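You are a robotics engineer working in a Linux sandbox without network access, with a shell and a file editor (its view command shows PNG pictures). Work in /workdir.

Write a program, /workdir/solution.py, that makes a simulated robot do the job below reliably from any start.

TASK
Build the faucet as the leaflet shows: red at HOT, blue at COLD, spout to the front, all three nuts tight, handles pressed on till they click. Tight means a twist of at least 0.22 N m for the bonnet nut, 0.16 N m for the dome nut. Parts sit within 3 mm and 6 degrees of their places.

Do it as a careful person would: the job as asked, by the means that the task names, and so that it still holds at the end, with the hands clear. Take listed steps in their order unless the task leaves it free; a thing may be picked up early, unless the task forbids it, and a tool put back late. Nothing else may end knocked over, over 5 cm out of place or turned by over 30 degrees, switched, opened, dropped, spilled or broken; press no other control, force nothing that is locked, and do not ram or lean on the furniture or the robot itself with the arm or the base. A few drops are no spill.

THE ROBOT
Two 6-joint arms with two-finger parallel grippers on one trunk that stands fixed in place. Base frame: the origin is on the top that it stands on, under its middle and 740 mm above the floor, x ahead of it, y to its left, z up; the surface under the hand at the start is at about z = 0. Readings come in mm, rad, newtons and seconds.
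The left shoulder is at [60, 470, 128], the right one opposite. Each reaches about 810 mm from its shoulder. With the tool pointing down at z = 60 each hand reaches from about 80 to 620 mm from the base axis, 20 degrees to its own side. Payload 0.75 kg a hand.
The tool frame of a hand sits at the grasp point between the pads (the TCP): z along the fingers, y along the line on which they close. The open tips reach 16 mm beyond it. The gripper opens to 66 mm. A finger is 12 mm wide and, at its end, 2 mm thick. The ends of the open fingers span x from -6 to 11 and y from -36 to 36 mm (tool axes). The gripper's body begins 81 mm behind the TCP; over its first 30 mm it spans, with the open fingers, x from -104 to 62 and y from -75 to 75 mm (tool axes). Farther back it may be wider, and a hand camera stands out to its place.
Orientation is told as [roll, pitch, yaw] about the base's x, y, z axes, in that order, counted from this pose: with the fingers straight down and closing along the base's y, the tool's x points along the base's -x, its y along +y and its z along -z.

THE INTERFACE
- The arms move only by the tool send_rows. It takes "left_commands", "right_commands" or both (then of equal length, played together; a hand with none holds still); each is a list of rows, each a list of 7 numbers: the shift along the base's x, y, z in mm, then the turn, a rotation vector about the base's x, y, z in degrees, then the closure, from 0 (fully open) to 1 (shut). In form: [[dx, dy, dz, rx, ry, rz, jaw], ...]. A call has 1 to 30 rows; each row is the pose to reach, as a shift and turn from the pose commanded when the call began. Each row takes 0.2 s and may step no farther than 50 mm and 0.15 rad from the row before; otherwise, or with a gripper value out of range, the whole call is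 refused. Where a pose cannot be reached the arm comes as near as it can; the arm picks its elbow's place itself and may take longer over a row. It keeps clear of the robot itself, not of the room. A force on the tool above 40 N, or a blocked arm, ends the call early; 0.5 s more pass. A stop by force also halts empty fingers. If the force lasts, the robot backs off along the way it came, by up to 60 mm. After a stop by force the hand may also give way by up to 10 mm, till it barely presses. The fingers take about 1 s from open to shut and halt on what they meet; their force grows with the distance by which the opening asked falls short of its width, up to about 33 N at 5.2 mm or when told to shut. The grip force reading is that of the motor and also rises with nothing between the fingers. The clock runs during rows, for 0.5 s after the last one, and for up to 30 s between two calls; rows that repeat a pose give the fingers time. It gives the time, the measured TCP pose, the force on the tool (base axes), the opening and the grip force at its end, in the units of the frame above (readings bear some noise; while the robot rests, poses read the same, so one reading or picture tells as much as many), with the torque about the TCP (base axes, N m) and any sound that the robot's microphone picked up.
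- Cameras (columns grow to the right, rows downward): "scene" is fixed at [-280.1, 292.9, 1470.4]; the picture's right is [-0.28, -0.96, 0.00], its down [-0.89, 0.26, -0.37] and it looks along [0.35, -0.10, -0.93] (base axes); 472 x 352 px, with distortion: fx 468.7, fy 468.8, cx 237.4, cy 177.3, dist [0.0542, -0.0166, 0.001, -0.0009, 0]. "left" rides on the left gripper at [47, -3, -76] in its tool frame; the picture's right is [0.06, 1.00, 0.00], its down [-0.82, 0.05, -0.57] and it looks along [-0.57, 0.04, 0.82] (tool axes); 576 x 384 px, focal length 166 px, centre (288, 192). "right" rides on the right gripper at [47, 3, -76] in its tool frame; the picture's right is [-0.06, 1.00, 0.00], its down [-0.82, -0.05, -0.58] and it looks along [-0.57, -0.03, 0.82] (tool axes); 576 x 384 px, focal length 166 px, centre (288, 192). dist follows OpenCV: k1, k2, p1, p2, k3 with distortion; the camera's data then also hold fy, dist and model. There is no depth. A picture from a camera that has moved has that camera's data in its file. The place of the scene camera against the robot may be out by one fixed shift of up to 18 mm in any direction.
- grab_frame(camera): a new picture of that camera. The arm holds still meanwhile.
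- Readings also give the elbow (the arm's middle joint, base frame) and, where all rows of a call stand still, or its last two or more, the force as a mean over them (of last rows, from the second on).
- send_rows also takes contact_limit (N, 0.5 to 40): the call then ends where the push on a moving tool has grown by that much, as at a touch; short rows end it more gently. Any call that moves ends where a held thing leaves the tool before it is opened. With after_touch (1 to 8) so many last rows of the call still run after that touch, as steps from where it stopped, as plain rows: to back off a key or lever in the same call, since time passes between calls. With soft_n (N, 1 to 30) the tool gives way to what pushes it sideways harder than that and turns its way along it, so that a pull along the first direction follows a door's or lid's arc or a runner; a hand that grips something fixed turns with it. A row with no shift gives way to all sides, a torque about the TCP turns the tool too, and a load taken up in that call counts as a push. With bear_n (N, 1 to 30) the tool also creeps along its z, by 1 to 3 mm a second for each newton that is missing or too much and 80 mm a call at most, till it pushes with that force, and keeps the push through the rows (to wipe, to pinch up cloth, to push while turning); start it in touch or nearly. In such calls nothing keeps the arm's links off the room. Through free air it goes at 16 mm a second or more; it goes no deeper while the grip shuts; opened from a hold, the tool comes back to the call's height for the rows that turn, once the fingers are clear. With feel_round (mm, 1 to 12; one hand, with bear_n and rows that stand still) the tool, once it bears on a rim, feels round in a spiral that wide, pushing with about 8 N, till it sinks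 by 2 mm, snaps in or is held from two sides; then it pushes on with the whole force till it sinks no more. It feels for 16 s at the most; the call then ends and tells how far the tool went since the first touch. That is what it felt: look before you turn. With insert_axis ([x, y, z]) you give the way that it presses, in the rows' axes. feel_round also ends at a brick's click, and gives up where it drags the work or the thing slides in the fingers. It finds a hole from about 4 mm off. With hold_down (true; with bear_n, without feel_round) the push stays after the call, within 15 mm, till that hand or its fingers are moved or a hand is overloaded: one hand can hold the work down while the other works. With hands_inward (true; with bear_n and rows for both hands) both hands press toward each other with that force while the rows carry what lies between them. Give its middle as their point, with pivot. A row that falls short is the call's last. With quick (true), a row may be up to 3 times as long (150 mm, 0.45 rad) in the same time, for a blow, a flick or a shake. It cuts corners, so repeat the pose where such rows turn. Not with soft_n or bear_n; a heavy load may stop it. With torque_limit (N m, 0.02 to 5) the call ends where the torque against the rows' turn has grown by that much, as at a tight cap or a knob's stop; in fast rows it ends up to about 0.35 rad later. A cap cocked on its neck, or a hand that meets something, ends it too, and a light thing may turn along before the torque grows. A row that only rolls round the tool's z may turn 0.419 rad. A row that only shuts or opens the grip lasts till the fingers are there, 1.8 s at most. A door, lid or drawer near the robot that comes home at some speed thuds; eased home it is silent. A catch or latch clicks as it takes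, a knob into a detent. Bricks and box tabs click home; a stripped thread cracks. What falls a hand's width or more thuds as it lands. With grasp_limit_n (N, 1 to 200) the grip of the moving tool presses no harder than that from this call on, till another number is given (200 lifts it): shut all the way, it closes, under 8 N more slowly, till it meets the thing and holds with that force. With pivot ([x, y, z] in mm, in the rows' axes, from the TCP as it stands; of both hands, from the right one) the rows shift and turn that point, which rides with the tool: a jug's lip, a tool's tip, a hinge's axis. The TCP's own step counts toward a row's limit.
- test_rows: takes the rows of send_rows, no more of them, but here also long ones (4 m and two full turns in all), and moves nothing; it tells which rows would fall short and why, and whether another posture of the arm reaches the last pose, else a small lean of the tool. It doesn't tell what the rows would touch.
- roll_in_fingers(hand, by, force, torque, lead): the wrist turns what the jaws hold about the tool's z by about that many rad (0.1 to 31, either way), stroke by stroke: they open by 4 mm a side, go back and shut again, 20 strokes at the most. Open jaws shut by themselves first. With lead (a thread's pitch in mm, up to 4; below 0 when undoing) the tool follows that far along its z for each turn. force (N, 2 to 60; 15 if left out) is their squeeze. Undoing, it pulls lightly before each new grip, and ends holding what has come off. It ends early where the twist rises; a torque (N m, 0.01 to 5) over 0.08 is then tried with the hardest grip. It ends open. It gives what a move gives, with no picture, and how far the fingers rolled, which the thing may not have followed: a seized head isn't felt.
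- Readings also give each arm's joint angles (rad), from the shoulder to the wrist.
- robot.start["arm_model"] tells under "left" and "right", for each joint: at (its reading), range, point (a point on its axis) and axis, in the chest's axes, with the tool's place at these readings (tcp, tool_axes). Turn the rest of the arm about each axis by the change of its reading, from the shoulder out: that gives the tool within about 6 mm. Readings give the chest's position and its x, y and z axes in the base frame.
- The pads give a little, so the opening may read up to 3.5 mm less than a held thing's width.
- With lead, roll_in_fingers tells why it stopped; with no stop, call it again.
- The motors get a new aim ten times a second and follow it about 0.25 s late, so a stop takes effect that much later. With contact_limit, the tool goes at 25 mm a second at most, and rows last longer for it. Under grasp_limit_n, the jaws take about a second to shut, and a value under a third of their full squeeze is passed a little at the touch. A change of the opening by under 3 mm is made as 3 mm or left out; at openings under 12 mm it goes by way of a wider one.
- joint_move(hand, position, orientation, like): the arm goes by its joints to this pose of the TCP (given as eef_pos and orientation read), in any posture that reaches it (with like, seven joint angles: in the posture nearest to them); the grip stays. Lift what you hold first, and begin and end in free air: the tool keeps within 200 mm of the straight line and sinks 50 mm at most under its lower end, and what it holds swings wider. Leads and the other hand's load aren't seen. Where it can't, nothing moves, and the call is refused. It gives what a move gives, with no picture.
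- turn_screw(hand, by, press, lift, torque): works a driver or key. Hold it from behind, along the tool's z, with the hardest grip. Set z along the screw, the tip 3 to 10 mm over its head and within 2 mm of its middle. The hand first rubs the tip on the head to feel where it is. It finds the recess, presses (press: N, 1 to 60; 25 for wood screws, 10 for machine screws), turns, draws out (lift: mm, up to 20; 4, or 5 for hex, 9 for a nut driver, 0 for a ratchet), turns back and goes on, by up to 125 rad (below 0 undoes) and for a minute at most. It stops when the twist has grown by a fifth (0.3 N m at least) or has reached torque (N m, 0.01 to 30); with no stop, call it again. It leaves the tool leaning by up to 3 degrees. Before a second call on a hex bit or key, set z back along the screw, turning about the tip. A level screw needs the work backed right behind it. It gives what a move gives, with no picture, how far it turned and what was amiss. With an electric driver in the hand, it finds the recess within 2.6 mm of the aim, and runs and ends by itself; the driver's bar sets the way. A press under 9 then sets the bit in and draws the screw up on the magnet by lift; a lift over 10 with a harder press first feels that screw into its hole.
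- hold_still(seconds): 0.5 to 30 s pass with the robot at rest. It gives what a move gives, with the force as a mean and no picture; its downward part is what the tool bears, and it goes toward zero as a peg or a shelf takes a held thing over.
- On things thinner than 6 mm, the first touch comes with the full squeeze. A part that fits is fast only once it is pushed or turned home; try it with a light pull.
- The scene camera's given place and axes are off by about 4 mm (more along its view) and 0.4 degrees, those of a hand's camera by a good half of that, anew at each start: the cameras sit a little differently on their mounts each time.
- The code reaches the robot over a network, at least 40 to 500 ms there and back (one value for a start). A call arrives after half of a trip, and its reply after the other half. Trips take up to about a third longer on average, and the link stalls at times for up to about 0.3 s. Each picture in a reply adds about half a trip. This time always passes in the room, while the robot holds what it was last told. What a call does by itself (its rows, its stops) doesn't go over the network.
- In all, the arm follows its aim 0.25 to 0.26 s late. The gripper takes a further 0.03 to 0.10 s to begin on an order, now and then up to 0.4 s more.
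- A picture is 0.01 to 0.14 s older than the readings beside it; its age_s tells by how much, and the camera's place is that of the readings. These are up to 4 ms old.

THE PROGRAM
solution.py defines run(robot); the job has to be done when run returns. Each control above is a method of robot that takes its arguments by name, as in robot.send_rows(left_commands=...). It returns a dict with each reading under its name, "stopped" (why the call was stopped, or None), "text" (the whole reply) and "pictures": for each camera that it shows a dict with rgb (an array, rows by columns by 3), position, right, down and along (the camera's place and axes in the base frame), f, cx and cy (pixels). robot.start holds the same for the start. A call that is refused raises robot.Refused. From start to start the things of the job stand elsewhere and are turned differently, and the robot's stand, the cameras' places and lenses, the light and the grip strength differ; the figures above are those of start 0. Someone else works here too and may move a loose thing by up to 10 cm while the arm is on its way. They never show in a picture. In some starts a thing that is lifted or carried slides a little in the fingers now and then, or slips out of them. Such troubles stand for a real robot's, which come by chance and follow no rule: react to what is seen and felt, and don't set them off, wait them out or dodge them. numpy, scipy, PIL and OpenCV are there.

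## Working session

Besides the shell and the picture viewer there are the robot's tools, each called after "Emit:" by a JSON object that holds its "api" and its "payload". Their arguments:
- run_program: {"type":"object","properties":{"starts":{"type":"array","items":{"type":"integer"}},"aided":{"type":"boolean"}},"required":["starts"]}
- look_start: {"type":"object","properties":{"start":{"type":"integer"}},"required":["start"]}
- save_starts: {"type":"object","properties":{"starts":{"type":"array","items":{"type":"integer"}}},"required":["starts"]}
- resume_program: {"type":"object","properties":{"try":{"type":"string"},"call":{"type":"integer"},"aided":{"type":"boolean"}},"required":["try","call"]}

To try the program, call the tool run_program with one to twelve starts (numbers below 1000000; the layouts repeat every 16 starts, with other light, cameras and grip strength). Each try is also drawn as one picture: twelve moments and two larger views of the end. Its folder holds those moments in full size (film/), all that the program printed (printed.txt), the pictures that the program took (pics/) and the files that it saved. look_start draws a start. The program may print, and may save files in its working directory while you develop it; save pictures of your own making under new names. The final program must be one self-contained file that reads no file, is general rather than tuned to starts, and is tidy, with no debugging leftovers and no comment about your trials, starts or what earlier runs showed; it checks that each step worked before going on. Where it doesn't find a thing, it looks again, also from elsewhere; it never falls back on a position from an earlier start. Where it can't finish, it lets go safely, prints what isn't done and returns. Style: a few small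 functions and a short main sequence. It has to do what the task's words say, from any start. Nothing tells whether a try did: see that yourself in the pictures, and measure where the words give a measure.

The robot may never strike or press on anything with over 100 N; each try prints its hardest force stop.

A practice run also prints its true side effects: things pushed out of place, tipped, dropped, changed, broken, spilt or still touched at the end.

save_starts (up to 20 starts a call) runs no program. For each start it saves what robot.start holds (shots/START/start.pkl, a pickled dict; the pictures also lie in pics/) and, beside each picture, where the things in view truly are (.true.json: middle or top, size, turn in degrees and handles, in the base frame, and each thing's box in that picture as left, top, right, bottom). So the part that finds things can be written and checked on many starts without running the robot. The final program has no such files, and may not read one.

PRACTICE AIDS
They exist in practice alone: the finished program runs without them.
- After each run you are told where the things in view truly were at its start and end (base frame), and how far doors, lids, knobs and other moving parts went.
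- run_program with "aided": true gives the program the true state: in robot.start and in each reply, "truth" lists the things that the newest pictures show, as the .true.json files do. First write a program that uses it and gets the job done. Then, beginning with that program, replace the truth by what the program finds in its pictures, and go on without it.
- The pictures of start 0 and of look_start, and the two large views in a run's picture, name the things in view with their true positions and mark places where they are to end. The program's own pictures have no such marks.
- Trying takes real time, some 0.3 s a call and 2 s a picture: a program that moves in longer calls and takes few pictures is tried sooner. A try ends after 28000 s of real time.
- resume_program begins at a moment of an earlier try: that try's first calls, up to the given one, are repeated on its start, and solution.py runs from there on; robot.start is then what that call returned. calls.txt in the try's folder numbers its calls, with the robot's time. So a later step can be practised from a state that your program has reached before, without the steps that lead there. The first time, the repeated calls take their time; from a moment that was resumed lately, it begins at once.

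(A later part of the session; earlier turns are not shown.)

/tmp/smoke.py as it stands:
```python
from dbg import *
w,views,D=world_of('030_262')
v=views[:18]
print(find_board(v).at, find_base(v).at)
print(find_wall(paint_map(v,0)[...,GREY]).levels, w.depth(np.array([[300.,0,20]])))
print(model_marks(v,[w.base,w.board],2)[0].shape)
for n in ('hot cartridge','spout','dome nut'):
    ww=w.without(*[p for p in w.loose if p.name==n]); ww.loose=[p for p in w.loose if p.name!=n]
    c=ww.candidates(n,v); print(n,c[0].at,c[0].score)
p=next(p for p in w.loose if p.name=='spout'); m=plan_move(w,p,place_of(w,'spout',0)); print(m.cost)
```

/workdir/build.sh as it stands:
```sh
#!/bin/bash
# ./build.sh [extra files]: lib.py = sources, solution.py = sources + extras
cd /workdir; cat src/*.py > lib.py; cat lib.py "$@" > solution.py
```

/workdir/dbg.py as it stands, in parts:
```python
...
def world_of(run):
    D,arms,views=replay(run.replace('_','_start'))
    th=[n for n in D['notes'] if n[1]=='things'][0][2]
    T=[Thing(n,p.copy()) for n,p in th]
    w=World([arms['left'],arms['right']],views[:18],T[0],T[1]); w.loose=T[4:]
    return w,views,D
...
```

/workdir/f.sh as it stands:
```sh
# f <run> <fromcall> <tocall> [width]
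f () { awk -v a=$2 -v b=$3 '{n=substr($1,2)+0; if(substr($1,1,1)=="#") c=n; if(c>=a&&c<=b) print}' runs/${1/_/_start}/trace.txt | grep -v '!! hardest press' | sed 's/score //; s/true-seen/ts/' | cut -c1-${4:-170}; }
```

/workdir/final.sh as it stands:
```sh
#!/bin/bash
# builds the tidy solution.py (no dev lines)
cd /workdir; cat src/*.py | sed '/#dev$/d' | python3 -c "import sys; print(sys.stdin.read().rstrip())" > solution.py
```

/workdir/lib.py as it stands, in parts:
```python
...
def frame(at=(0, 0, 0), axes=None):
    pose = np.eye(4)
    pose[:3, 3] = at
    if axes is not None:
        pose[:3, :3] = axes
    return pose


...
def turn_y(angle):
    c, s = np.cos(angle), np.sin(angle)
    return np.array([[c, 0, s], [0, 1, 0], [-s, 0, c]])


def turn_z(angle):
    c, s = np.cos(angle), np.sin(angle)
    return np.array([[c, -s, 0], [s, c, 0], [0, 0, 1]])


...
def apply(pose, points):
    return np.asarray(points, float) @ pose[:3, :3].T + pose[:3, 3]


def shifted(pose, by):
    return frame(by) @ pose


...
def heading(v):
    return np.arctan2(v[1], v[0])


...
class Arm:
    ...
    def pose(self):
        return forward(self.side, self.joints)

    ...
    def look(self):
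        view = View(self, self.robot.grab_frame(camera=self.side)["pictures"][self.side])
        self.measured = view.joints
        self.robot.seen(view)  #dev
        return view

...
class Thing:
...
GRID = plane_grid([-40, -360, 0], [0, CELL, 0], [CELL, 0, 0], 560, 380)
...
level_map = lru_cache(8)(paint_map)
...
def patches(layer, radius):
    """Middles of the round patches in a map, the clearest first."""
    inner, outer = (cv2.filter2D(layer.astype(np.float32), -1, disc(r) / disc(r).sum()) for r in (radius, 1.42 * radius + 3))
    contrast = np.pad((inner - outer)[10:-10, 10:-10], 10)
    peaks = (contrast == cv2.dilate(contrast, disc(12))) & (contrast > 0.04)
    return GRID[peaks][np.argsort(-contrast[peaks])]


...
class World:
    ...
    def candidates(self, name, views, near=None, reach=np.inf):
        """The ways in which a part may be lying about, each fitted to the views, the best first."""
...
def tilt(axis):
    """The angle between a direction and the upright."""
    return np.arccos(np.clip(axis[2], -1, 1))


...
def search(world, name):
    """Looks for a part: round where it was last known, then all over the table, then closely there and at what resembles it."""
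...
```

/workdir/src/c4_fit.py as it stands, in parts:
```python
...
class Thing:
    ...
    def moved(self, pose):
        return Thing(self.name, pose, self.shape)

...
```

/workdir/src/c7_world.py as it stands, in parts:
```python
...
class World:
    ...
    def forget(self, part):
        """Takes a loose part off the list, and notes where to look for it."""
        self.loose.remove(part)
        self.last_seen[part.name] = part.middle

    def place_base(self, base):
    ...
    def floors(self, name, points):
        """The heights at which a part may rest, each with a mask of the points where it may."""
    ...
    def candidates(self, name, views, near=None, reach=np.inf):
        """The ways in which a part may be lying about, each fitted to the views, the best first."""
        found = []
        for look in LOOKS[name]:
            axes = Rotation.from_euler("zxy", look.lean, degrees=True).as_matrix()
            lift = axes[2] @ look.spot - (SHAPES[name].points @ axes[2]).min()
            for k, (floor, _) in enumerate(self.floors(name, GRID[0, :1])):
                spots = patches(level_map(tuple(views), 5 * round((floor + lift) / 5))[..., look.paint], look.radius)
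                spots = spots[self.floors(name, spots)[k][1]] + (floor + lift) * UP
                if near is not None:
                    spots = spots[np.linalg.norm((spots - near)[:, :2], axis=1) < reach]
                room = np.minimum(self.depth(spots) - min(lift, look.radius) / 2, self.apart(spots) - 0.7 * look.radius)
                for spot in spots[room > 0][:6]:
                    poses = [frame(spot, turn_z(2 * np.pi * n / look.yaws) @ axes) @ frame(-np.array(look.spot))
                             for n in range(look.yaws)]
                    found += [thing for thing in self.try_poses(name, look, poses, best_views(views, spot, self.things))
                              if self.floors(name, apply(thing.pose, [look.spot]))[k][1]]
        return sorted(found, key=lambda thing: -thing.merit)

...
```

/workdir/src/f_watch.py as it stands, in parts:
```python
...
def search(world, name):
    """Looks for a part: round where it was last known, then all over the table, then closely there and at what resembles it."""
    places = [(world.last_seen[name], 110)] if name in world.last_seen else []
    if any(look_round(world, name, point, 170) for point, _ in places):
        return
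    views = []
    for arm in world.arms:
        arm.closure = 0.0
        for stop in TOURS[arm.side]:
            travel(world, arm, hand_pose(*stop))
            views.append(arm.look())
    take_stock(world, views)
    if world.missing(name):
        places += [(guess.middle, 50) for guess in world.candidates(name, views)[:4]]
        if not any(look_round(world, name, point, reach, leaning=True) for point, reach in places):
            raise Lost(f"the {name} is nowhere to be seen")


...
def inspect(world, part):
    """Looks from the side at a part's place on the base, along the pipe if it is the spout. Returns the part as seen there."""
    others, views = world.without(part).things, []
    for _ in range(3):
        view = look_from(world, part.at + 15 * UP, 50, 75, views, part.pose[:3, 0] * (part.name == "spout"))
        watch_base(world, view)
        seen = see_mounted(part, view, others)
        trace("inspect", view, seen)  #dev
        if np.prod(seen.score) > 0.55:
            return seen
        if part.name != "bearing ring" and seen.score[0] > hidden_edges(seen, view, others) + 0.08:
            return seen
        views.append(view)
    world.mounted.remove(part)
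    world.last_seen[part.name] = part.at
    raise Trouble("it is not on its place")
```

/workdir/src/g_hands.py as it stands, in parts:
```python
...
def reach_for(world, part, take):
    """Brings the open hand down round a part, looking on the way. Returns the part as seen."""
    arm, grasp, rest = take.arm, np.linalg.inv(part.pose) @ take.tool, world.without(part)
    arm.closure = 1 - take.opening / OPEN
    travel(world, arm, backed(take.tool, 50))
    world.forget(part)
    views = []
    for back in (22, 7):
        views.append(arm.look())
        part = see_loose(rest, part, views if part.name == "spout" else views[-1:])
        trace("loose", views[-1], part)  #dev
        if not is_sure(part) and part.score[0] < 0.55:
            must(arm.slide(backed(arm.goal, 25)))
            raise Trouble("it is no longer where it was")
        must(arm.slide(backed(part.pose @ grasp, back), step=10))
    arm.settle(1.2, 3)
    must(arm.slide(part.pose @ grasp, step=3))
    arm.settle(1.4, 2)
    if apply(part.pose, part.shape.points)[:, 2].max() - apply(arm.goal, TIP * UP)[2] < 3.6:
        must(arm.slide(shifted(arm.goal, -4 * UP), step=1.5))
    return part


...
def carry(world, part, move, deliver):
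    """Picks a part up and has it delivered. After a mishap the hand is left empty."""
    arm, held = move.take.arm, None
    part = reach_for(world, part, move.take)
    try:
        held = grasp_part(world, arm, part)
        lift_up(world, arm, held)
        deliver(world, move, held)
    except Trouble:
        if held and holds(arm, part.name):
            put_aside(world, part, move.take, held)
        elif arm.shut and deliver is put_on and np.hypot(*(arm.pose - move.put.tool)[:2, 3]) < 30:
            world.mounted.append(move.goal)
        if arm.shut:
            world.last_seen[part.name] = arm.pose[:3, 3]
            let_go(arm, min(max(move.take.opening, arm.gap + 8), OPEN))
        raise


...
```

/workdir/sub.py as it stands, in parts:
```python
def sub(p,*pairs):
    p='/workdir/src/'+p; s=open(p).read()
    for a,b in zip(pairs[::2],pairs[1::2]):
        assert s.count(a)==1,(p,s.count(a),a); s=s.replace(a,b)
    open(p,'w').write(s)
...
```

```bash
cd /workdir && cat src/c5_find.py; cat dbg.py; cat rec.py
```

```text
# ---------------------------------------------------------- finding things

CELL = 2.0
GRID = plane_grid([-40, -360, 0], [0, CELL, 0], [CELL, 0, 0], 560, 380)


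def paint_map(views, height):
    """The paints that the views show on a level plane; the nearest view counts most."""
    strips = []
    for points in np.array_split(GRID + height * UP, 20):
        total, weights = 0, 1e-6
        for view in views:
            pixels = view.project(points)
            weight = read_pixels(view.free, pixels) * (4e4 / ((points - view.eye) ** 2).sum(-1)) ** 1.5
            total, weights = total + read_pixels(view.paints, pixels) * weight[..., None], weights + weight
        strips.append((total / weights[..., None]).astype(np.float16))
    return np.concatenate(strips)


level_map = lru_cache(8)(paint_map)


def disc(radius):
    size = 2 * int(radius / CELL) + 1
    return cv2.getStructuringElement(cv2.MORPH_ELLIPSE, (size, size))


def patches(layer, radius):
    """Middles of the round patches in a map, the clearest first."""
    inner, outer = (cv2.filter2D(layer.astype(np.float32), -1, disc(r) / disc(r).sum()) for r in (radius, 1.42 * radius + 3))
    contrast = np.pad((inner - outer)[10:-10, 10:-10], 10)
    peaks = (contrast == cv2.dilate(contrast, disc(12))) & (contrast > 0.04)
    return GRID[peaks][np.argsort(-contrast[peaks])]


def painted_skin(shape, poses, count):
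    """Points of the skin whose paint is known, in each pose, with their normals and paints."""
    painted = np.flatnonzero(shape.paints != OTHER)
    chosen = painted[(np.arange(count) * 0.618 % 1 * len(painted)).astype(int)]
    turned = np.swapaxes(poses[:, :3, :3], 1, 2)
    return shape.points[chosen] @ turned + poses[:, None, :3, 3], shape.normals[chosen] @ turned, shape.paints[chosen]


def paint_shown(view, points, normals, paints):
    """How large each skin point is in the view, and how much it has its paint. Chrome is grey where it mirrors the room."""
    pixels, rays = view.project(points), view.eye - points
    distance = np.linalg.norm(rays, axis=-1)
    facing = (rays * normals).sum(-1) / distance
    telling = (paints != CHROME) | (2 * facing * normals[..., 2] - rays[..., 2] / distance > 0.1)
    size = np.maximum(facing, 0) * telling * read_pixels(view.free, pixels) / distance ** 2
    return size, read_pixels(view.paints, pixels)[:, np.arange(len(paints)), paints % 6]


def likeness(shape, poses, views, count):
    """For each pose, how much more of the shape's skin shows its own paint than does not."""
    skin = painted_skin(shape, poses, count)
    return sum((size * (shown - 0.4)).sum(1) for size, shown in (paint_shown(view, *skin) for view in views))


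def likeliest(name, poses, views, count=200):
    poses = np.array(poses)
    chunks = np.array_split(poses, len(poses) * count // 20000 + 1)
    return Thing(name, poses[np.argmax(np.concatenate([likeness(SHAPES[name], chunk, views, count) for chunk in chunks]))])


def rate(thing, views, others=()):
    """How clearly the views show the thing's edges and its paints, each from 0 to 1."""
    edges, paints = np.array([0, 4e-5]), np.array([0, 1e-5])
    skin = painted_skin(thing.shape, thing.pose[None], 400)
    for view in views:
        points, directions = visible_edges(thing, view, others)
        if len(points) > 5:
            clearness = edge_clearness(view, thing.pose, points, directions)
            edges += np.array([clearness.sum(), len(points)]) / np.sum((view.eye - thing.middle) ** 2)
        size, shown = paint_shown(view, *skin)
        size = size[0] * in_sight(view, skin[0][0] + 0.3 * skin[1][0], [thing, *others])
        paints += [size @ shown[0], size.sum()]
    return edges[0] / edges[1], paints[0] / paints[1]


def best_rated(things, views, others):
    for thing in things:
        thing.score = rate(thing, views, others)
    return max(things, key=lambda thing: thing.merit)


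def fit_resting(starts, views, spread, others, may_lean):
    """The best fit of a part from some poses at rest. The spout's mirroring edges must show another lean plainly."""
    kept = best_rated([fit(start, views, spread, others) for start in starts], views, others)
    if not may_lean:
        return kept
    wider = np.add(spread, [0, 0, 1.4, 0.1, 0.1, 0])
    free = best_rated([fit(start, views, wider, others) for start in (kept, starts[0])], views, others)
    free.score = free.score[0] - 0.07 * (free.name == "spout"), free.score[1]
    return max(kept, free, key=lambda thing: thing.merit)


def best_views(views, point, others=(), count=5):
    """The nearest views that have a point in sight."""
    seeing = [view for view in views if in_sight(view, np.array([point], float), others)[0]]
    return sorted(seeing, key=lambda view: np.linalg.norm(view.eye - point))[:count]


def spread_out(pose, reach, step, yaws):
    """The pose shifted over a square and turned by each of the yaws, in degrees."""
    shifts = np.arange(-reach, reach + 0.1, step)
    return [frame(pose[:3, 3] + [x, y, 0], turn_z(np.radians(yaw)) @ pose[:3, :3])
            for x in shifts for y in shifts for yaw in yaws]


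def find_large(name, poses, views):
    thing = likeliest(name, poses, views)
    thing = likeliest(name, spread_out(thing.pose, 12, 4, (-4, -2, 0, 2, 4)), views, 600)
    return fit(thing, views, [8, 8, 1, 0, 0, 0.06], reaches=(4, 3, 2, 1.2))


def find_base(views):
    seats = patches(paint_map(views, 72)[..., BRASS], 14)[:25]
    poses = [frame((a + b) / 2, turn_z(heading(b - a))) for a, b in itertools.combinations(seats, 2)
             if abs(np.linalg.norm(b - a) - 2 * SEAT_SPACING) < 16]
    if not poses:
        raise Trouble("the base is not in sight")
    base = find_large("base", poses, views)
    dots = apply(base.pose, [(x, y, 40) for y in (-42, 42) for x in (-124.7, 124.7)])
    shown = sum(view.sample(view.paints, dots) * in_sight(view, dots + UP, [base])[:, None] for view in views)
    if shown[0, RED] + shown[1, BLUE] < shown[3, RED] + shown[2, BLUE]:
        base = base.moved(base.pose @ frame(axes=turn_z(np.pi)))
    return base


def find_board(views):
    places = patches(paint_map(views, 12)[..., WOOD], 80)[:3]
    board = find_large("board", [p for at in places for p in spread_out(frame(at), 60, 20, range(0, 180, 10))], views)
    turned = board.moved(board.pose @ frame(axes=turn_z(np.pi)))
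    return max(board, turned, key=lambda way: rate(Thing("fittings", way.pose), views)[0])


def find_leaflet(views):
    return find_large("leaflet", spread_out(frame((520, 170, 0), turn_y(np.radians(-62.5))), 120, 15, (-5, 0, 5)), views)


@dataclass
class Look:
    """How a part shows from above in one of the ways it can rest."""
    paint: int
    spot: tuple
    radius: float
    yaws: int = 1
    lean: tuple = (0, 0, 0)  # degrees about z, then x, then y


def cartridge_looks(paint):
    return [Look(paint, (0, 0, 26), 10), *(Look(paint, (0, 0, 16), 12, 24, (0, 0, lean)) for lean in (104, 74))]


def handle_looks(paint):
    leaning = [Look(paint, (0, 0, 18), 20, 36, lean) for lean in ((45, 0, 58), (27, 0, 45), (-27, 0, 45))]
    return [Look(paint, (0, 0, 21), 26, 36), Look(paint, (0, 0, 16), 26, 36, (0, 0, 180)), *leaning]


SPOUT_NOD = 12.5  # degrees by which the spout leans when it stands on its hub and its nozzle
LOOKS = {
    "spout": [*(Look(GREY, (0, 0, 43), 19, 120, (0, 0, nod)) for nod in (0, SPOUT_NOD, 17)),
              Look(GREY, (0, 0, 21), 20, 120, (0, 90, 2.5)), Look(GREY, (0, 0, 21), 20, 120, (0, -90, 2.5))],
    "hot handle": handle_looks(RED),
    "cold handle": handle_looks(BLUE),
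    "hot cartridge": cartridge_looks(RED),
    "cold cartridge": cartridge_looks(BLUE),
    "bonnet nut": [Look(BRASS, (0, 0, 14), 17), Look(BRASS, (0, 0, 2), 17, 1, (0, 0, 180)),
                   Look(BRASS, (0, 0, 8), 13, 24, (0, 0, 90))],
    "bearing ring": [Look(GREY, (0, 0, 4), 20)],
    "bell cover": [Look(GREY, (0, 0, 28), 19), Look(GREY, (0, 0, 2), 25, 1, (0, 0, 180)),
                   Look(GREY, (0, 0, 12), 18, 24, (0, 0, 101))],
    "dome nut": [Look(GREY, (0, 0, 18), 17), Look(GREY, (0, 0, 0), 19, 1, (0, 0, 180)),
                 Look(GREY, (0, 0, 9), 14, 24, (0, 0, 90))],
}


"""world of a run at some call, from truth + survey notes"""
from off import *
import lib
lib.trace=lambda *a:None
def world_of(run):
    D,arms,views=replay(run.replace('_','_start'))
    th=[n for n in D['notes'] if n[1]=='things'][0][2]
    T=[Thing(n,p.copy()) for n,p in th]
    w=World([arms['left'],arms['right']],views[:18],T[0],T[1]); w.loose=T[4:]
    return w,views,D
def drop(w,name,near=None):
    ps=[p for p in w.loose if p.name==name]
    w.loose.remove(max(ps,key=lambda p:p.at[1]))


import pickle as _pk, time as _time, traceback as _tb
np.set_printoptions(precision=1,suppress=True,linewidth=200)
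_REC=None; _OUT=[]
def _say(*a): _OUT.append(' '.join(map(str,a)))
class Recorder:
    def __init__(s, robot):
        s.robot=robot; s.start=robot.start; s.Refused=robot.Refused; s.log=[]; s.notes=[]
    def __getattr__(s, name):
        def call(**kw):
            r=getattr(s.robot,name)(**kw); s.log.append((name,kw,{**r,'text':'','pictures':{k:{**p,'rgb':None} for k,p in r.get('pictures',{}).items()}}))
            if name=='send_rows':
                x=[l for l in r['text'].split('\n') if 'out of reach' in l or not l.startswith(('left','right','chest','t:','stops so far','hardest press'))]
                if x: _say(f'#{len(s.log)}  !!',*x)
            return r
        return call
    def seen(s,view): s.last=view; view.call=len(s.log); view.truth=s.log[-1][2].get('truth',[])
    def note(s,*a): s.notes.append((len(s.log),)+a)
    def dump(s):
        _pk.dump(dict(start=s.start,log=s.log,notes=s.notes),open('log.pkl','wb')); open('trace.txt','w').write('\n'.join(_OUT)+'\n')
def _true(view,th):
    n={'base':'faucet base','spout':'swivel spout'}.get(th.name,th.name)
    T=[t for t in view.truth if t['name']==n]
    if not T: return ''
    t=min(T,key=lambda t:np.linalg.norm(t['centre']-th.middle))
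    return f" true-seen {t['centre']-th.middle} foot {t['foot_top_z'][0]:.0f} tilt {t['tilt']:.0f} yaw {t['yaw']:.0f}"
def trace(tag,*a):
    r=_REC; h=f'#{len(r.log)} {tag}:'
    if tag=='found' and 0: pass
    elif isinstance(a[0],View):
        v,th=a; r.note('fit',tag,v.call,th.name,th.pose.copy(),th.score)
        x=f" hand {apply(np.linalg.inv(v.tool),th.at)}" if tag=='held' else ''
        _say(h,th.name,th.at,f'tilt {np.degrees(tilt(th.axis)):.0f} yaw {np.degrees(heading(th.pose[:3,0])):.1f} score %.2f/%.2f'%tuple(th.score)+x+_true(v,th))
    elif isinstance(a[0],Arm):
        m=a[0]; p,c=m.pose,m.goal
        _say(h,p[:3,3],'miss',p[:3,3]-c[:3,3],'F',np.array(m.reading('contact_force')),'Tz %.2f q6 %.2f gap'%(m.reading('ft_torque')[2],m.joints[5]),m.gap,*(np.round(x,2) for x in a[1:]))
    elif tag=='move':
        m=a[1]; _say('\n'+h,a[0],m.take.arm.side,'cost %.1f'%m.cost,'at',m.take.tool[:3,3],'to',m.goal.at,'tilts %.0f %.0f'%tuple(np.degrees(tilt(-g.tool[:3,2])) for g in (m.take,m.put)),'cpu %.0f'%_time.process_time())
    elif tag=='found':
        if len(r.log)>42:
            v=r.last; n=a[0][0].name if a[0] else '?'
            _say(h,n,*[f'{t.at} tilt {np.degrees(tilt(t.axis)):.0f} %.2f/%.2f'%tuple(t.score)+_true(v,t) for t in a[1]] or ['none',[(t.middle,round(t.merit,2)) for t in a[0][:1]],[(t['centre'],t['tilt']) for t in v.truth if t['name'].endswith(n)]],'cpu %.0f'%_time.process_time())
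            for t in a[1]: r.note('fit',tag,v.call,t.name,t.pose.copy(),t.score)
    elif tag=='survey':
        w=a[0]
        for m in w.arms: r.note('errors',m.side,m.errors.copy(),m.mount.copy())
        r.note('things',[(t.name,t.pose.copy()) for t in w.things])
        _say(h,'base',w.base.at,[(t.name,round(float(np.prod(t.score)),2)) for t in w.loose])
    else: _say(h,*a)
_run=run
def run(robot):
    global _REC
    _REC=Recorder(robot)
    try: _run(_REC)
    except Exception: print(_tb.format_exc()[-1500:]); _say(_tb.format_exc())
    finally:
        import resource; _say('peak MB',resource.getrusage(0).ru_maxrss//1024,'cpu %.0f'%_time.process_time()); _REC.dump()
```

```bash
cd /workdir && cat > /tmp/ed.py <<'EOF'
import sys; sys.path.insert(0,'/workdir')
from sub import *
sub('c7_world.py',
'''        self.last_seen[part.name] = part.middle
''','''        self.last_seen[part.name] = part
''',
'''            for k, (floor, _) in enumerate(self.floors(name, GRID[0, :1])):
                spots = patches(level_map(tuple(views), 5 * round((floor + lift) / 5))[..., look.paint], look.radius)
''','''            known = [apply(self.last_seen[name].pose, look.spot) * [1, 1, 0]] if name in self.last_seen else []
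            for k, (floor, _) in enumerate(self.floors(name, GRID[0, :1])):
                layer = level_map(tuple(views), 5 * round((floor + lift) / 5))[..., look.paint]
                spots = np.vstack([*known, patches(layer, look.radius)])
''',
'''for spot in spots[room > 0][:6]:''','''for spot in spots[room > 0][:6 + len(known)]:''')
sub('f_watch.py',
'''[(world.last_seen[name], 110)]''','''[(world.last_seen[name].middle, 110)]''',
'''    world.last_seen[part.name] = part.at
''','''    world.last_seen[part.name] = part
''')
sub('g_hands.py',
'''world.last_seen[part.name] = arm.pose[:3, 3]''','''world.last_seen[part.name] = part.moved(shifted(part.pose, arm.pose[:3, 3] - part.middle))''')
EOF
./py /tmp/ed.py; grep -n last_seen src/* *.py | grep -v -e '^lib' -e '^solution'; sed -n 1,200p src/c2_models.py; grep -n "class Thing" -A42 src/c1_shapes.py src/c4_fit.py src/c0_view.py; . ./f.sh; f 034_351 440 480 | cut -c1-220
```

```text
src/c7_world.py:73:        self.absent, self.last_seen, self.base_astray = [], {}, False
src/c7_world.py:105:        self.last_seen[part.name] = part
src/c7_world.py:141:            known = [apply(self.last_seen[name].pose, look.spot) * [1, 1, 0]] if name in self.last_seen else []
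src/f_watch.py:72:    places = [(world.last_seen[name].middle, 110)] if name in world.last_seen else []
src/f_watch.py:185:    world.last_seen[part.name] = part
src/g_hands.py:230:            world.last_seen[part.name] = part.moved(shifted(part.pose, arm.pose[:3, 3] - part.middle))
# ------------------------------------------------- the things of the job

SEAT_SPACING = 101.6
PIPE = unit(np.array([123.0, 0.0, 55.0]))


def cartridge_shape(paint):
    return Shape(Lathe([(0, 0, paint), (7.5, 0, paint), (8.5, 1, paint), (8.5, 17, BRASS), (11, 17, BRASS), (11, 19, BRASS),
                        (8, 19, paint), (8, 32, paint), (7, 33, paint), (3.8, 33, BRASS), (3.8, 48, BRASS), (3, 49, BRASS),
                        (0, 49, BRASS)]))


def handle_shape(paint):
    hub = Lathe([(4, 0, paint), (10, 0, paint), (11, 8, paint), (11, 25, paint), (10.3, 26, paint), (9.3, 26, GREY),
                 (0, 26, OTHER), (0, 14, OTHER), (4, 14, OTHER)])
    spoke = [(r, z, paint) for r, z in ((0, 9), (3.6, 9), (3.6, 21), (5, 24), (5, 26.5), (3.5, 29), (0, 30))]
    return Shape(hub, *(Lathe(spoke, frame(20 * UP, turn_z(k * np.pi / 2) @ turn_y(np.pi / 2))) for k in range(4)))


def base_shape():
    seat = [(0, 55, BRASS), (12, 55, BRASS), (12, 64, BRASS), (13.3, 65, BRASS), (13.3, 73.5, BRASS), (12, 75, BRASS),
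            (9.5, 75, BRASS), (9.3, 60, BRASS), (0, 60, BRASS)]
    post = [(0, 55, GREY), (21.5, 55, GREY), (21.5, 66, GREY), (12, 66, BRASS), (12, 113, BRASS), (10.5, 115, BRASS),
            (8, 115, BRASS), (8, 124.5, BRASS), (6.5, 126, BRASS), (0, 126, BRASS)]
    return Shape(Slab((0, 0, 20), (300, 110, 40), WOOD), Slab((0, 0, 50), (262, 58, 20), GREY, 29), Lathe(post),
                 *(Lathe(seat, frame((x, 0, 0))) for x in (-SEAT_SPACING, SEAT_SPACING)),
                 *(rod((x, -42, 39), (x, -42, 40.3), 6.8, paint) for x, paint in ((-124.7, RED), (124.7, BLUE))))


def spout_shape():
    hub = Lathe([(12.3, 0, CHROME), (19.5, 0, CHROME), (19.5, 43, CHROME), (12.3, 43, OTHER)])
    bends = [(15, 0, 21.5), (53, 0, 25.5), (176, 0, 80.5), (186, 0, 79), (190.5, 0, 70), (190.5, 0, 56)]
    nozzle = rod((190.5, 0, 38), (190.5, 0, 57), 10.8, CHROME)
    return Shape(hub, *(rod(a, b, 8.2, CHROME) for a, b in zip(bends, bends[1:])), nozzle)


def fittings_shape():
    """The sockets, bars and pegs on the parts board."""
    socket = [(9, 12, WOOD), (12.5, 12, WOOD), (12.5, 22, WOOD), (9, 22, WOOD)]
    return Shape(*(Lathe(socket, frame((x, -35, 0))) for x in (-9, 67)),
                 *(Slab((x, -35, 16), (6, 30, 8), WOOD) for x in (-99, -81)),
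                 rod((100, 38, 12), (100, 38, 40), 11.5, WOOD), rod((-90, 38, 12), (-90, 38, 50), 9, WOOD))


SHAPES = {
    "base": base_shape(),
    "board": Shape(Slab((0, 0, 6), (280, 150, 12), WOOD)),
    "fittings": fittings_shape(),
    "leaflet": Shape(Slab((148.5, 0, -1), (297, 420, 2), GREY)),
    "hot cartridge": cartridge_shape(RED),
    "cold cartridge": cartridge_shape(BLUE),
    "bonnet nut": Shape(Lathe([(13.5, 0, BRASS), (16.6, 0, BRASS), (16.6, 15, BRASS), (16, 16, BRASS), (8.5, 16, OTHER),
                               (8.5, 13, OTHER), (13.5, 13, OTHER)])),
    "bell cover": Shape(Lathe([(18.3, 0, CHROME), (25.5, 0, CHROME), (25.5, 2.5, CHROME), (23, 8, CHROME), (21, 20, CHROME),
                               (18.5, 28, CHROME), (8.5, 28, OTHER), (8.5, 23, OTHER), (18.3, 23, OTHER)])),
    "bearing ring": Shape(Lathe([(12.4, 0, GREY), (19.5, 0, GREY), (19.5, 4, GREY), (12.4, 4, GREY)])),
    "spout": spout_shape(),
    "dome nut": Shape(Lathe([(8, 0, CHROME), (19, 0, CHROME), (19, 13, CHROME), (18, 16, GREY), (13, 19.7, GREY),
                             (0, 22, OTHER), (0, 13, OTHER), (8, 13, OTHER)])),
    "hot handle": handle_shape(RED),
    "cold handle": handle_shape(BLUE),
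}


src/c4_fit.py:7:class Thing:
src/c4_fit.py-8-    name: str
src/c4_fit.py-9-    pose: np.ndarray
src/c4_fit.py-10-    shape: Shape = None
src/c4_fit.py-11-    score: tuple = (0.0, 0.0)
src/c4_fit.py-12-
src/c4_fit.py-13-    def __post_init__(self):
src/c4_fit.py-14-        self.shape = self.shape or SHAPES[self.name]
src/c4_fit.py-15-
src/c4_fit.py-16-    @property
src/c4_fit.py-17-    def at(self):
src/c4_fit.py-18-        return self.pose[:3, 3]
src/c4_fit.py-19-
src/c4_fit.py-20-    @property
src/c4_fit.py-21-    def axis(self):
src/c4_fit.py-22-        return self.pose[:3, 2]
src/c4_fit.py-23-
src/c4_fit.py-24-    @property
src/c4_fit.py-25-    def middle(self):
src/c4_fit.py-26-        return apply(self.pose, self.shape.middle)
src/c4_fit.py-27-
src/c4_fit.py-28-    @property
src/c4_fit.py-29-    def merit(self):
src/c4_fit.py-30-        return self.score[0] ** 2 * self.score[1]
src/c4_fit.py-31-
src/c4_fit.py-32-    def moved(self, pose):
src/c4_fit.py-33-        return Thing(self.name, pose, self.shape)
src/c4_fit.py-34-
src/c4_fit.py-35-    def distance(self, points):
src/c4_fit.py-36-        return self.shape.distance((points - self.at) @ self.pose[:3, :3])
src/c4_fit.py-37-
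src/c4_fit.py-38-
src/c4_fit.py-39-def in_sight(view, points, things):
src/c4_fit.py-40-    """Which points the view shows, unhidden by the fingers or the things."""
src/c4_fit.py-41-    seen = view.sample(view.free, points) > 0
src/c4_fit.py-42-    for thing in things:
src/c4_fit.py-43-        rays = unit(view.eye - points)
src/c4_fit.py-44-        along = np.maximum(((thing.middle - points) * rays).sum(1), 0)
src/c4_fit.py-45-        near = seen & (np.linalg.norm(points + along[:, None] * rays - thing.middle, axis=1) < thing.shape.size)
src/c4_fit.py-46-        if near.any():
src/c4_fit.py-47-            depth = thing.distance(points[near, None] + rays[near, None] * SIGHT_STEPS[:, None])
src/c4_fit.py-48-            seen[near] = (depth.min(1) > -0.25) & (thing.distance(points[near]) > -0.4)
src/c4_fit.py-49-    return seen
#440 closed in: [164.9 183.1  21.2] miss [-0.4  0.4  0.3] F [0.6 0.1 2.2] Tz -0.14 q6 0.49 gap 25.9
#441 shut: [165.3 182.9  20.9] miss [-0.   0.2  0. ] F [0.7 0.8 3.9] Tz -0.14 q6 0.50 gap 16.7
#443 held: spout [ 82.1 175.2  66.1] tilt 88 yaw -24.7 0.68/1.00 hand [70.8 -1.3 45.5] ts [1.9 0.7 0.5] foot 43 tilt 90 yaw 162
#446 held: spout [496.5  27.6  41.1] tilt 12 yaw 135.7 0.70/1.00 hand [71.1 -2.1 44.3] ts [-0.9  1.5  0.1] foot -2 tilt 12 yaw -134
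#449 set down: [441.7  85.3  30.8] miss [-0.4 -0.2 -0.7] F [0.3 0.2 1.4] Tz -0.19 q6 -2.71 gap 16.7
#456 found: spout [498.2  18.6  22.1] tilt 17 0.58/0.93 ts [-3.7  4.8 -7.8] foot -37 tilt 12 yaw -134 cpu 173

#456 move: spout left cost 6.8 at [440.9  76.   41.2] to [222.2  53.2  70. ] tilts 17 0 cpu 174
#458 loose: spout [495.3  25.7  19.8] tilt 17 yaw 136.0 0.50/0.95 ts [ 0.5 -1.1 -5.5] foot -37 tilt 12 yaw -134
#459 mishap: spout it is no longer where it was
#463 found: spout none [(array([430.1,  92.6,  29.6]), np.float64(0.17))] [([424.0, 94.0, 30.0], 12)] cpu 181
#465 found: spout [499.6  25.   22.1] tilt 17 0.61/0.90 ts [-2.7  0.8 -7.7] foot -37 tilt 12 yaw -134 cpu 189

#465 move: spout left cost 9.4 at [442.1  78.8  33.5] to [222.2  53.2  70. ] tilts 17 0 cpu 190
#467 loose: spout [493.6  27.2  19.8] tilt 17 yaw 135.9 0.51/0.94 ts [ 2.1 -2.7 -5.5] foot -37 tilt 12 yaw -134
#468 mishap: spout it is no longer where it was
#472 found: spout none [(array([429.4,  92. ,  15.5]), np.float64(0.18))] [([424.0, 94.0, 30.0], 12)] cpu 197
#474 found: spout none [(array([431. ,  89.6,  29.7]), np.float64(0.17))] [([424.0, 94.0, 30.0], 12)] cpu 205
```

```bash
cd /workdir && ./build.sh rec.py && cat > /tmp/s2.py <<'EOF'
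from dbg import *
import time
w,views,D=world_of('034_351')
w.loose=[p for p in w.loose if 'handle' in p.name or 'dome' in p.name]
for hint in (None,(496.5,27.6,5),(494,29,5),(300,0,5)):
  w.last_seen={} if hint is None else {'spout':Thing('spout',frame(hint,turn_z(np.radians(135.7))@turn_y(np.radians(12.5))))}
  print('hint',hint)
  for calls in ((454,456),(461,463),(470,472,474)):
    vs=[v for v in views if calls[0]-1<=v.call<=calls[-1]]; t=time.process_time()
    cs=w.candidates('spout',vs,np.array([425.,94,30]),170)
    print(' ',[v.call for v in vs],'%.1fs'%(time.process_time()-t),*[f"{np.round(c.at,1)} tilt {np.degrees(tilt(c.axis)):.0f} yaw {np.degrees(heading(c.pose[:3,0])):.0f} {np.round(c.score,2).tolist()}" for c in cs[:2]])
EOF
./py /tmp/s2.py
```

```text
hint None
  [454, 456] 7.3s [498.2  18.6  22.1] tilt 17 yaw 135 [0.58, 0.93] [511.8  14.4   6.1] tilt 12 yaw 137 [0.48, 0.89]
  [461, 463] 7.0s [364.2 165.5   6.2] tilt 12 yaw -48 [0.5, 0.68] [393.2 140.4  19.5] tilt 90 yaw -24 [0.42, 0.73]
  [470, 472, 474] 8.7s [365.5 162.9   6.2] tilt 12 yaw -48 [0.48, 0.72] [362.9 168.6  19.4] tilt 90 yaw -22 [0.49, 0.67]
hint (496.5, 27.6, 5)
  [454, 456] 7.8s [496.1  26.3   6.2] tilt 12 yaw 136 [0.72, 0.95] [490.2  26.5  22.1] tilt 17 yaw 135 [0.61, 0.92]
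  [461, 463] 7.3s [496.3  25.4   6.1] tilt 12 yaw 135 [0.69, 0.94] [501.5  22.4  22.1] tilt 17 yaw 137 [0.55, 0.9]
  [470, 472, 474] 9.9s [495.9  25.6   6.1] tilt 12 yaw 136 [0.71, 0.96] [495.6  26.8   6.7] tilt 11 yaw 136 [0.62, 0.94]
hint (494, 29, 5)
  [454, 456] 7.8s [496.1  26.2   6.2] tilt 12 yaw 136 [0.73, 0.95] [490.1  26.6  22.1] tilt 17 yaw 135 [0.61, 0.91]
  [461, 463] 7.7s [496.2  25.3   6. ] tilt 12 yaw 135 [0.71, 0.94] [500.1  23.9  22.1] tilt 17 yaw 137 [0.59, 0.9]
  [470, 472, 474] 9.9s [495.9  25.6   6.1] tilt 12 yaw 136 [0.71, 0.96] [495.6  26.8   6.7] tilt 11 yaw 136 [0.62, 0.94]
hint (300, 0, 5)
  [454, 456] 7.8s [498.2  18.6  22.1] tilt 17 yaw 135 [0.58, 0.93] [511.8  14.4   6.1] tilt 12 yaw 137 [0.48, 0.89]
  [461, 463] 7.2s [364.2 165.5   6.2] tilt 12 yaw -48 [0.5, 0.68] [480.9  43.    6.4] tilt 12 yaw 136 [0.44, 0.73]
  [470, 472, 474] 8.9s [365.5 162.9   6.2] tilt 12 yaw -48 [0.48, 0.72] [362.9 168.6  19.4] tilt 90 yaw -22 [0.49, 0.67]
```

```bash
cd /workdir && grep -h " loose: " runs/03[2-4]*/trace.txt 2>/dev/null | python3 -c "
import sys,re,collections
rows=collections.defaultdict(list)
for l in sys.stdin:
    m=re.search(r'loose: ([a-z ]+) \[.*score ([\d.]+)/([\d.]+)(.*)',l)
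    if not m: continue
    n,a,b,rest=m.group(1),float(m.group(2)),float(m.group(3)),m.group(4)
    t=re.search(r'true-seen \[(.*?)\]',rest)
    d=None
    if t:
        v=[float(x) for x in t.group(1).split()]; d=round(sum(x*x for x in v)**.5,1)
    rows[n].append((round(a*a*b,2),a,b,d))
for n,r in rows.items():
    r.sort(key=lambda x:x[0]); print(n,len(r),r[:14])
"; ls runs | tail -30
```

```text
hot cartridge 36 [(0.22, 0.59, 0.64, 10.3), (0.29, 0.69, 0.6, 0.9), (0.31, 0.67, 0.7, 10.4), (0.32, 0.72, 0.61, 2.7), (0.32, 0.76, 0.56, 5.5), (0.33, 0.75, 0.59, 3.1), (0.33, 0.75, 0.59, 5.5), (0.34, 0.72, 0.66, 1.0), (0.34, 0.72, 0.65, 1.0), (0.36, 0.73, 0.67, 2.1), (0.36, 0.78, 0.59, 0.6), (0.37, 0.79, 0.6, 3.5), (0.37, 0.74, 0.68, 3.2), (0.37, 0.79, 0.6, 0.7)]
bearing ring 36 [(0.54, 0.92, 0.64, 2.7), (0.72, 0.89, 0.91, 0.8), (0.73, 0.92, 0.86, 2.8), (0.74, 0.89, 0.93, 0.8), (0.77, 0.92, 0.91, 2.7), (0.77, 0.9, 0.95, 0.8), (0.77, 0.92, 0.91, 4.8), (0.78, 0.91, 0.94, 3.5), (0.78, 0.91, 0.94, 10.5), (0.78, 0.91, 0.94, 2.3), (0.78, 0.9, 0.96, 0.8), (0.78, 0.9, 0.96, 5.9), (0.78, 0.9, 0.96, 7.0), (0.79, 0.92, 0.93, 3.2)]
spout 52 [(0.24, 0.5, 0.95, 5.6), (0.24, 0.51, 0.94, 6.5), (0.46, 0.68, 0.99, 1.9), (0.47, 0.7, 0.95, 1.5), (0.47, 0.7, 0.96, 1.5), (0.48, 0.69, 1.0, 1.8), (0.49, 0.7, 1.0, 2.4), (0.5, 0.71, 0.99, 2.0), (0.5, 0.71, 0.99, 3.0), (0.5, 0.71, 0.99, 4.2), (0.52, 0.72, 1.0, 1.0), (0.52, 0.73, 0.98, 3.1), (0.52, 0.73, 0.98, 13.1), (0.53, 0.73, 1.0, 1.2)]
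dome nut 70 [(0.0, 0.12, 0.02, 88.4), (0.23, 0.53, 0.83, 5.1), (0.24, 0.55, 0.78, 5.4), (0.25, 0.56, 0.79, 2.9), (0.25, 0.56, 0.81, 2.4), (0.25, 0.55, 0.81, 2.4), (0.26, 0.56, 0.82, 2.4), (0.27, 0.57, 0.82, 1.6), (0.28, 0.6, 0.79, 2.7), (0.3, 0.65, 0.7, 6.6), (0.33, 0.63, 0.84, 1.7), (0.36, 0.65, 0.86, 1.8), (0.36, 0.67, 0.81, 5.2), (0.37, 0.66, 0.85, 1.5)]
hot handle 62 [(0.55, 0.8, 0.86, 1.2), (0.55, 0.82, 0.82, 3.2), (0.55, 0.78, 0.91, 2.3), (0.56, 0.8, 0.87, 1.6), (0.56, 0.8, 0.87, 1.1), (0.56, 0.79, 0.89, 11.0), (0.56, 0.8, 0.87, 2.0), (0.57, 0.83, 0.83, 2.6), (0.57, 0.84, 0.81, 2.4), (0.57, 0.82, 0.85, 3.1), (0.58, 0.8, 0.91, 5.0), (0.58, 0.81, 0.89, 3.0), (0.58, 0.81, 0.88, 2.6), (0.58, 0.8, 0.9, 10.7)]
cold cartridge 28 [(0.29, 0.7, 0.59, 1.4), (0.3, 0.72, 0.58, 4.1), (0.3, 0.76, 0.52, 1.1), (0.3, 0.72, 0.58, 1.7), (0.31, 0.78, 0.51, 4.8), (0.32, 0.71, 0.64, 1.4), (0.32, 0.75, 0.57, 1.2), (0.32, 0.74, 0.59, 1.9), (0.34, 0.84, 0.48, 8.4), (0.34, 0.75, 0.61, 4.6), (0.34, 0.78, 0.56, 0.4), (0.36, 0.75, 0.64, 1.0), (0.37, 0.79, 0.59, 4.2), (0.37, 0.84, 0.53, 8.5)]
bonnet nut 52 [(0.5, 0.75, 0.89, 2.8), (0.53, 0.76, 0.91, 2.2), (0.53, 0.88, 0.68, 5.2), (0.53, 0.77, 0.9, 3.1), (0.54, 0.87, 0.72, 4.8), (0.54, 0.78, 0.88, 1.5), (0.55, 0.78, 0.91, 1.9), (0.56, 0.77, 0.94, 1.6), (0.56, 0.87, 0.74, 1.2), (0.56, 0.91, 0.68, 10.3), (0.56, 0.79, 0.9, 3.9), (0.56, 0.78, 0.92, 2.9), (0.57, 0.79, 0.92, 2.3), (0.57, 0.78, 0.94, 1.8)]
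bell cover 54 [(0.0, 0.13, 0.0, 73.8), (0.0, 0.12, 0.0, 74.2), (0.37, 0.61, 0.99, 4.9), (0.41, 0.64, 0.99, 0.4), (0.46, 0.68, 0.99, 2.7), (0.46, 0.69, 0.96, 1.9), (0.46, 0.68, 1.0, 1.9), (0.46, 0.68, 0.99, 7.7), (0.46, 0.68, 0.99, 2.6), (0.47, 0.7, 0.95, 2.4), (0.48, 0.73, 0.91, 2.5), (0.48, 0.69, 1.0, 2.4), (0.49, 0.71, 0.98, 2.3), (0.5, 0.74, 0.91, 1.6)]
cold handle 28 [(0.5, 0.78, 0.82, 1.6), (0.5, 0.78, 0.82, 2.8), (0.52, 0.78, 0.85, 7.0), (0.54, 0.79, 0.86, 2.5), (0.54, 0.78, 0.89, 4.9), (0.55, 0.79, 0.88, 2.6), (0.55, 0.8, 0.86, 1.3), (0.55, 0.81, 0.84, 10.7), (0.57, 0.8, 0.89, 5.1), (0.57, 0.81, 0.87, 10.1), (0.58, 0.82, 0.87, 6.9), (0.58, 0.8, 0.9, 4.4), (0.58, 0.82, 0.87, 0.4), (0.59, 0.81, 0.9, 2.6)]
031_start305
031_start307
031_start308
031_start309
031_start311
031_start312
031_start313
031_start314
031_start315
031_start316
031_start317
031_start318
033_start320
033_start322
033_start326
033_start330
033_start331
033_start335
034_start337
034_start339
034_start340
034_start341
034_start343
034_start344
034_start345
034_start347
034_start348
034_start349
034_start350
034_start351
```

```bash
cd /workdir && sed -i 's/if not is_sure(part) and part.score\[0\] < 0.55:/if not is_sure(part) and part.score[0] < 0.52:/' src/g_hands.py && ./build.sh rec.py && timeout 560 ./py /tmp/smoke.py 2>&1 | tail -15; ./final.sh; awk 'length>130{print FILENAME": "FNR}' solution.py; grep -n -i -E "trace|#dev|truth|open\(|pickle" solution.py; wc solution.py; python3 -m py_compile solution.py && cp -r src bak/src14 && cp solution.py bak/final2.py
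```

```text
[349.  469.3  -0.8] [397.8 172.8   0.6]
[-638.] [42.4]
(2045, 2)
hot cartridge [461.9 411.6  11.8] (np.float64(0.7761405787304005), np.float64(0.5748561193731389))
spout [454.4 493.4  11.6] (np.float64(0.7047942860200035), np.float64(0.8547997752341369))
dome nut [524.9 -88.8  -0. ] (np.float64(0.7808214072685233), np.float64(0.9202781529048204))
5.698249396511545
  2330  13707 109512 solution.py
```

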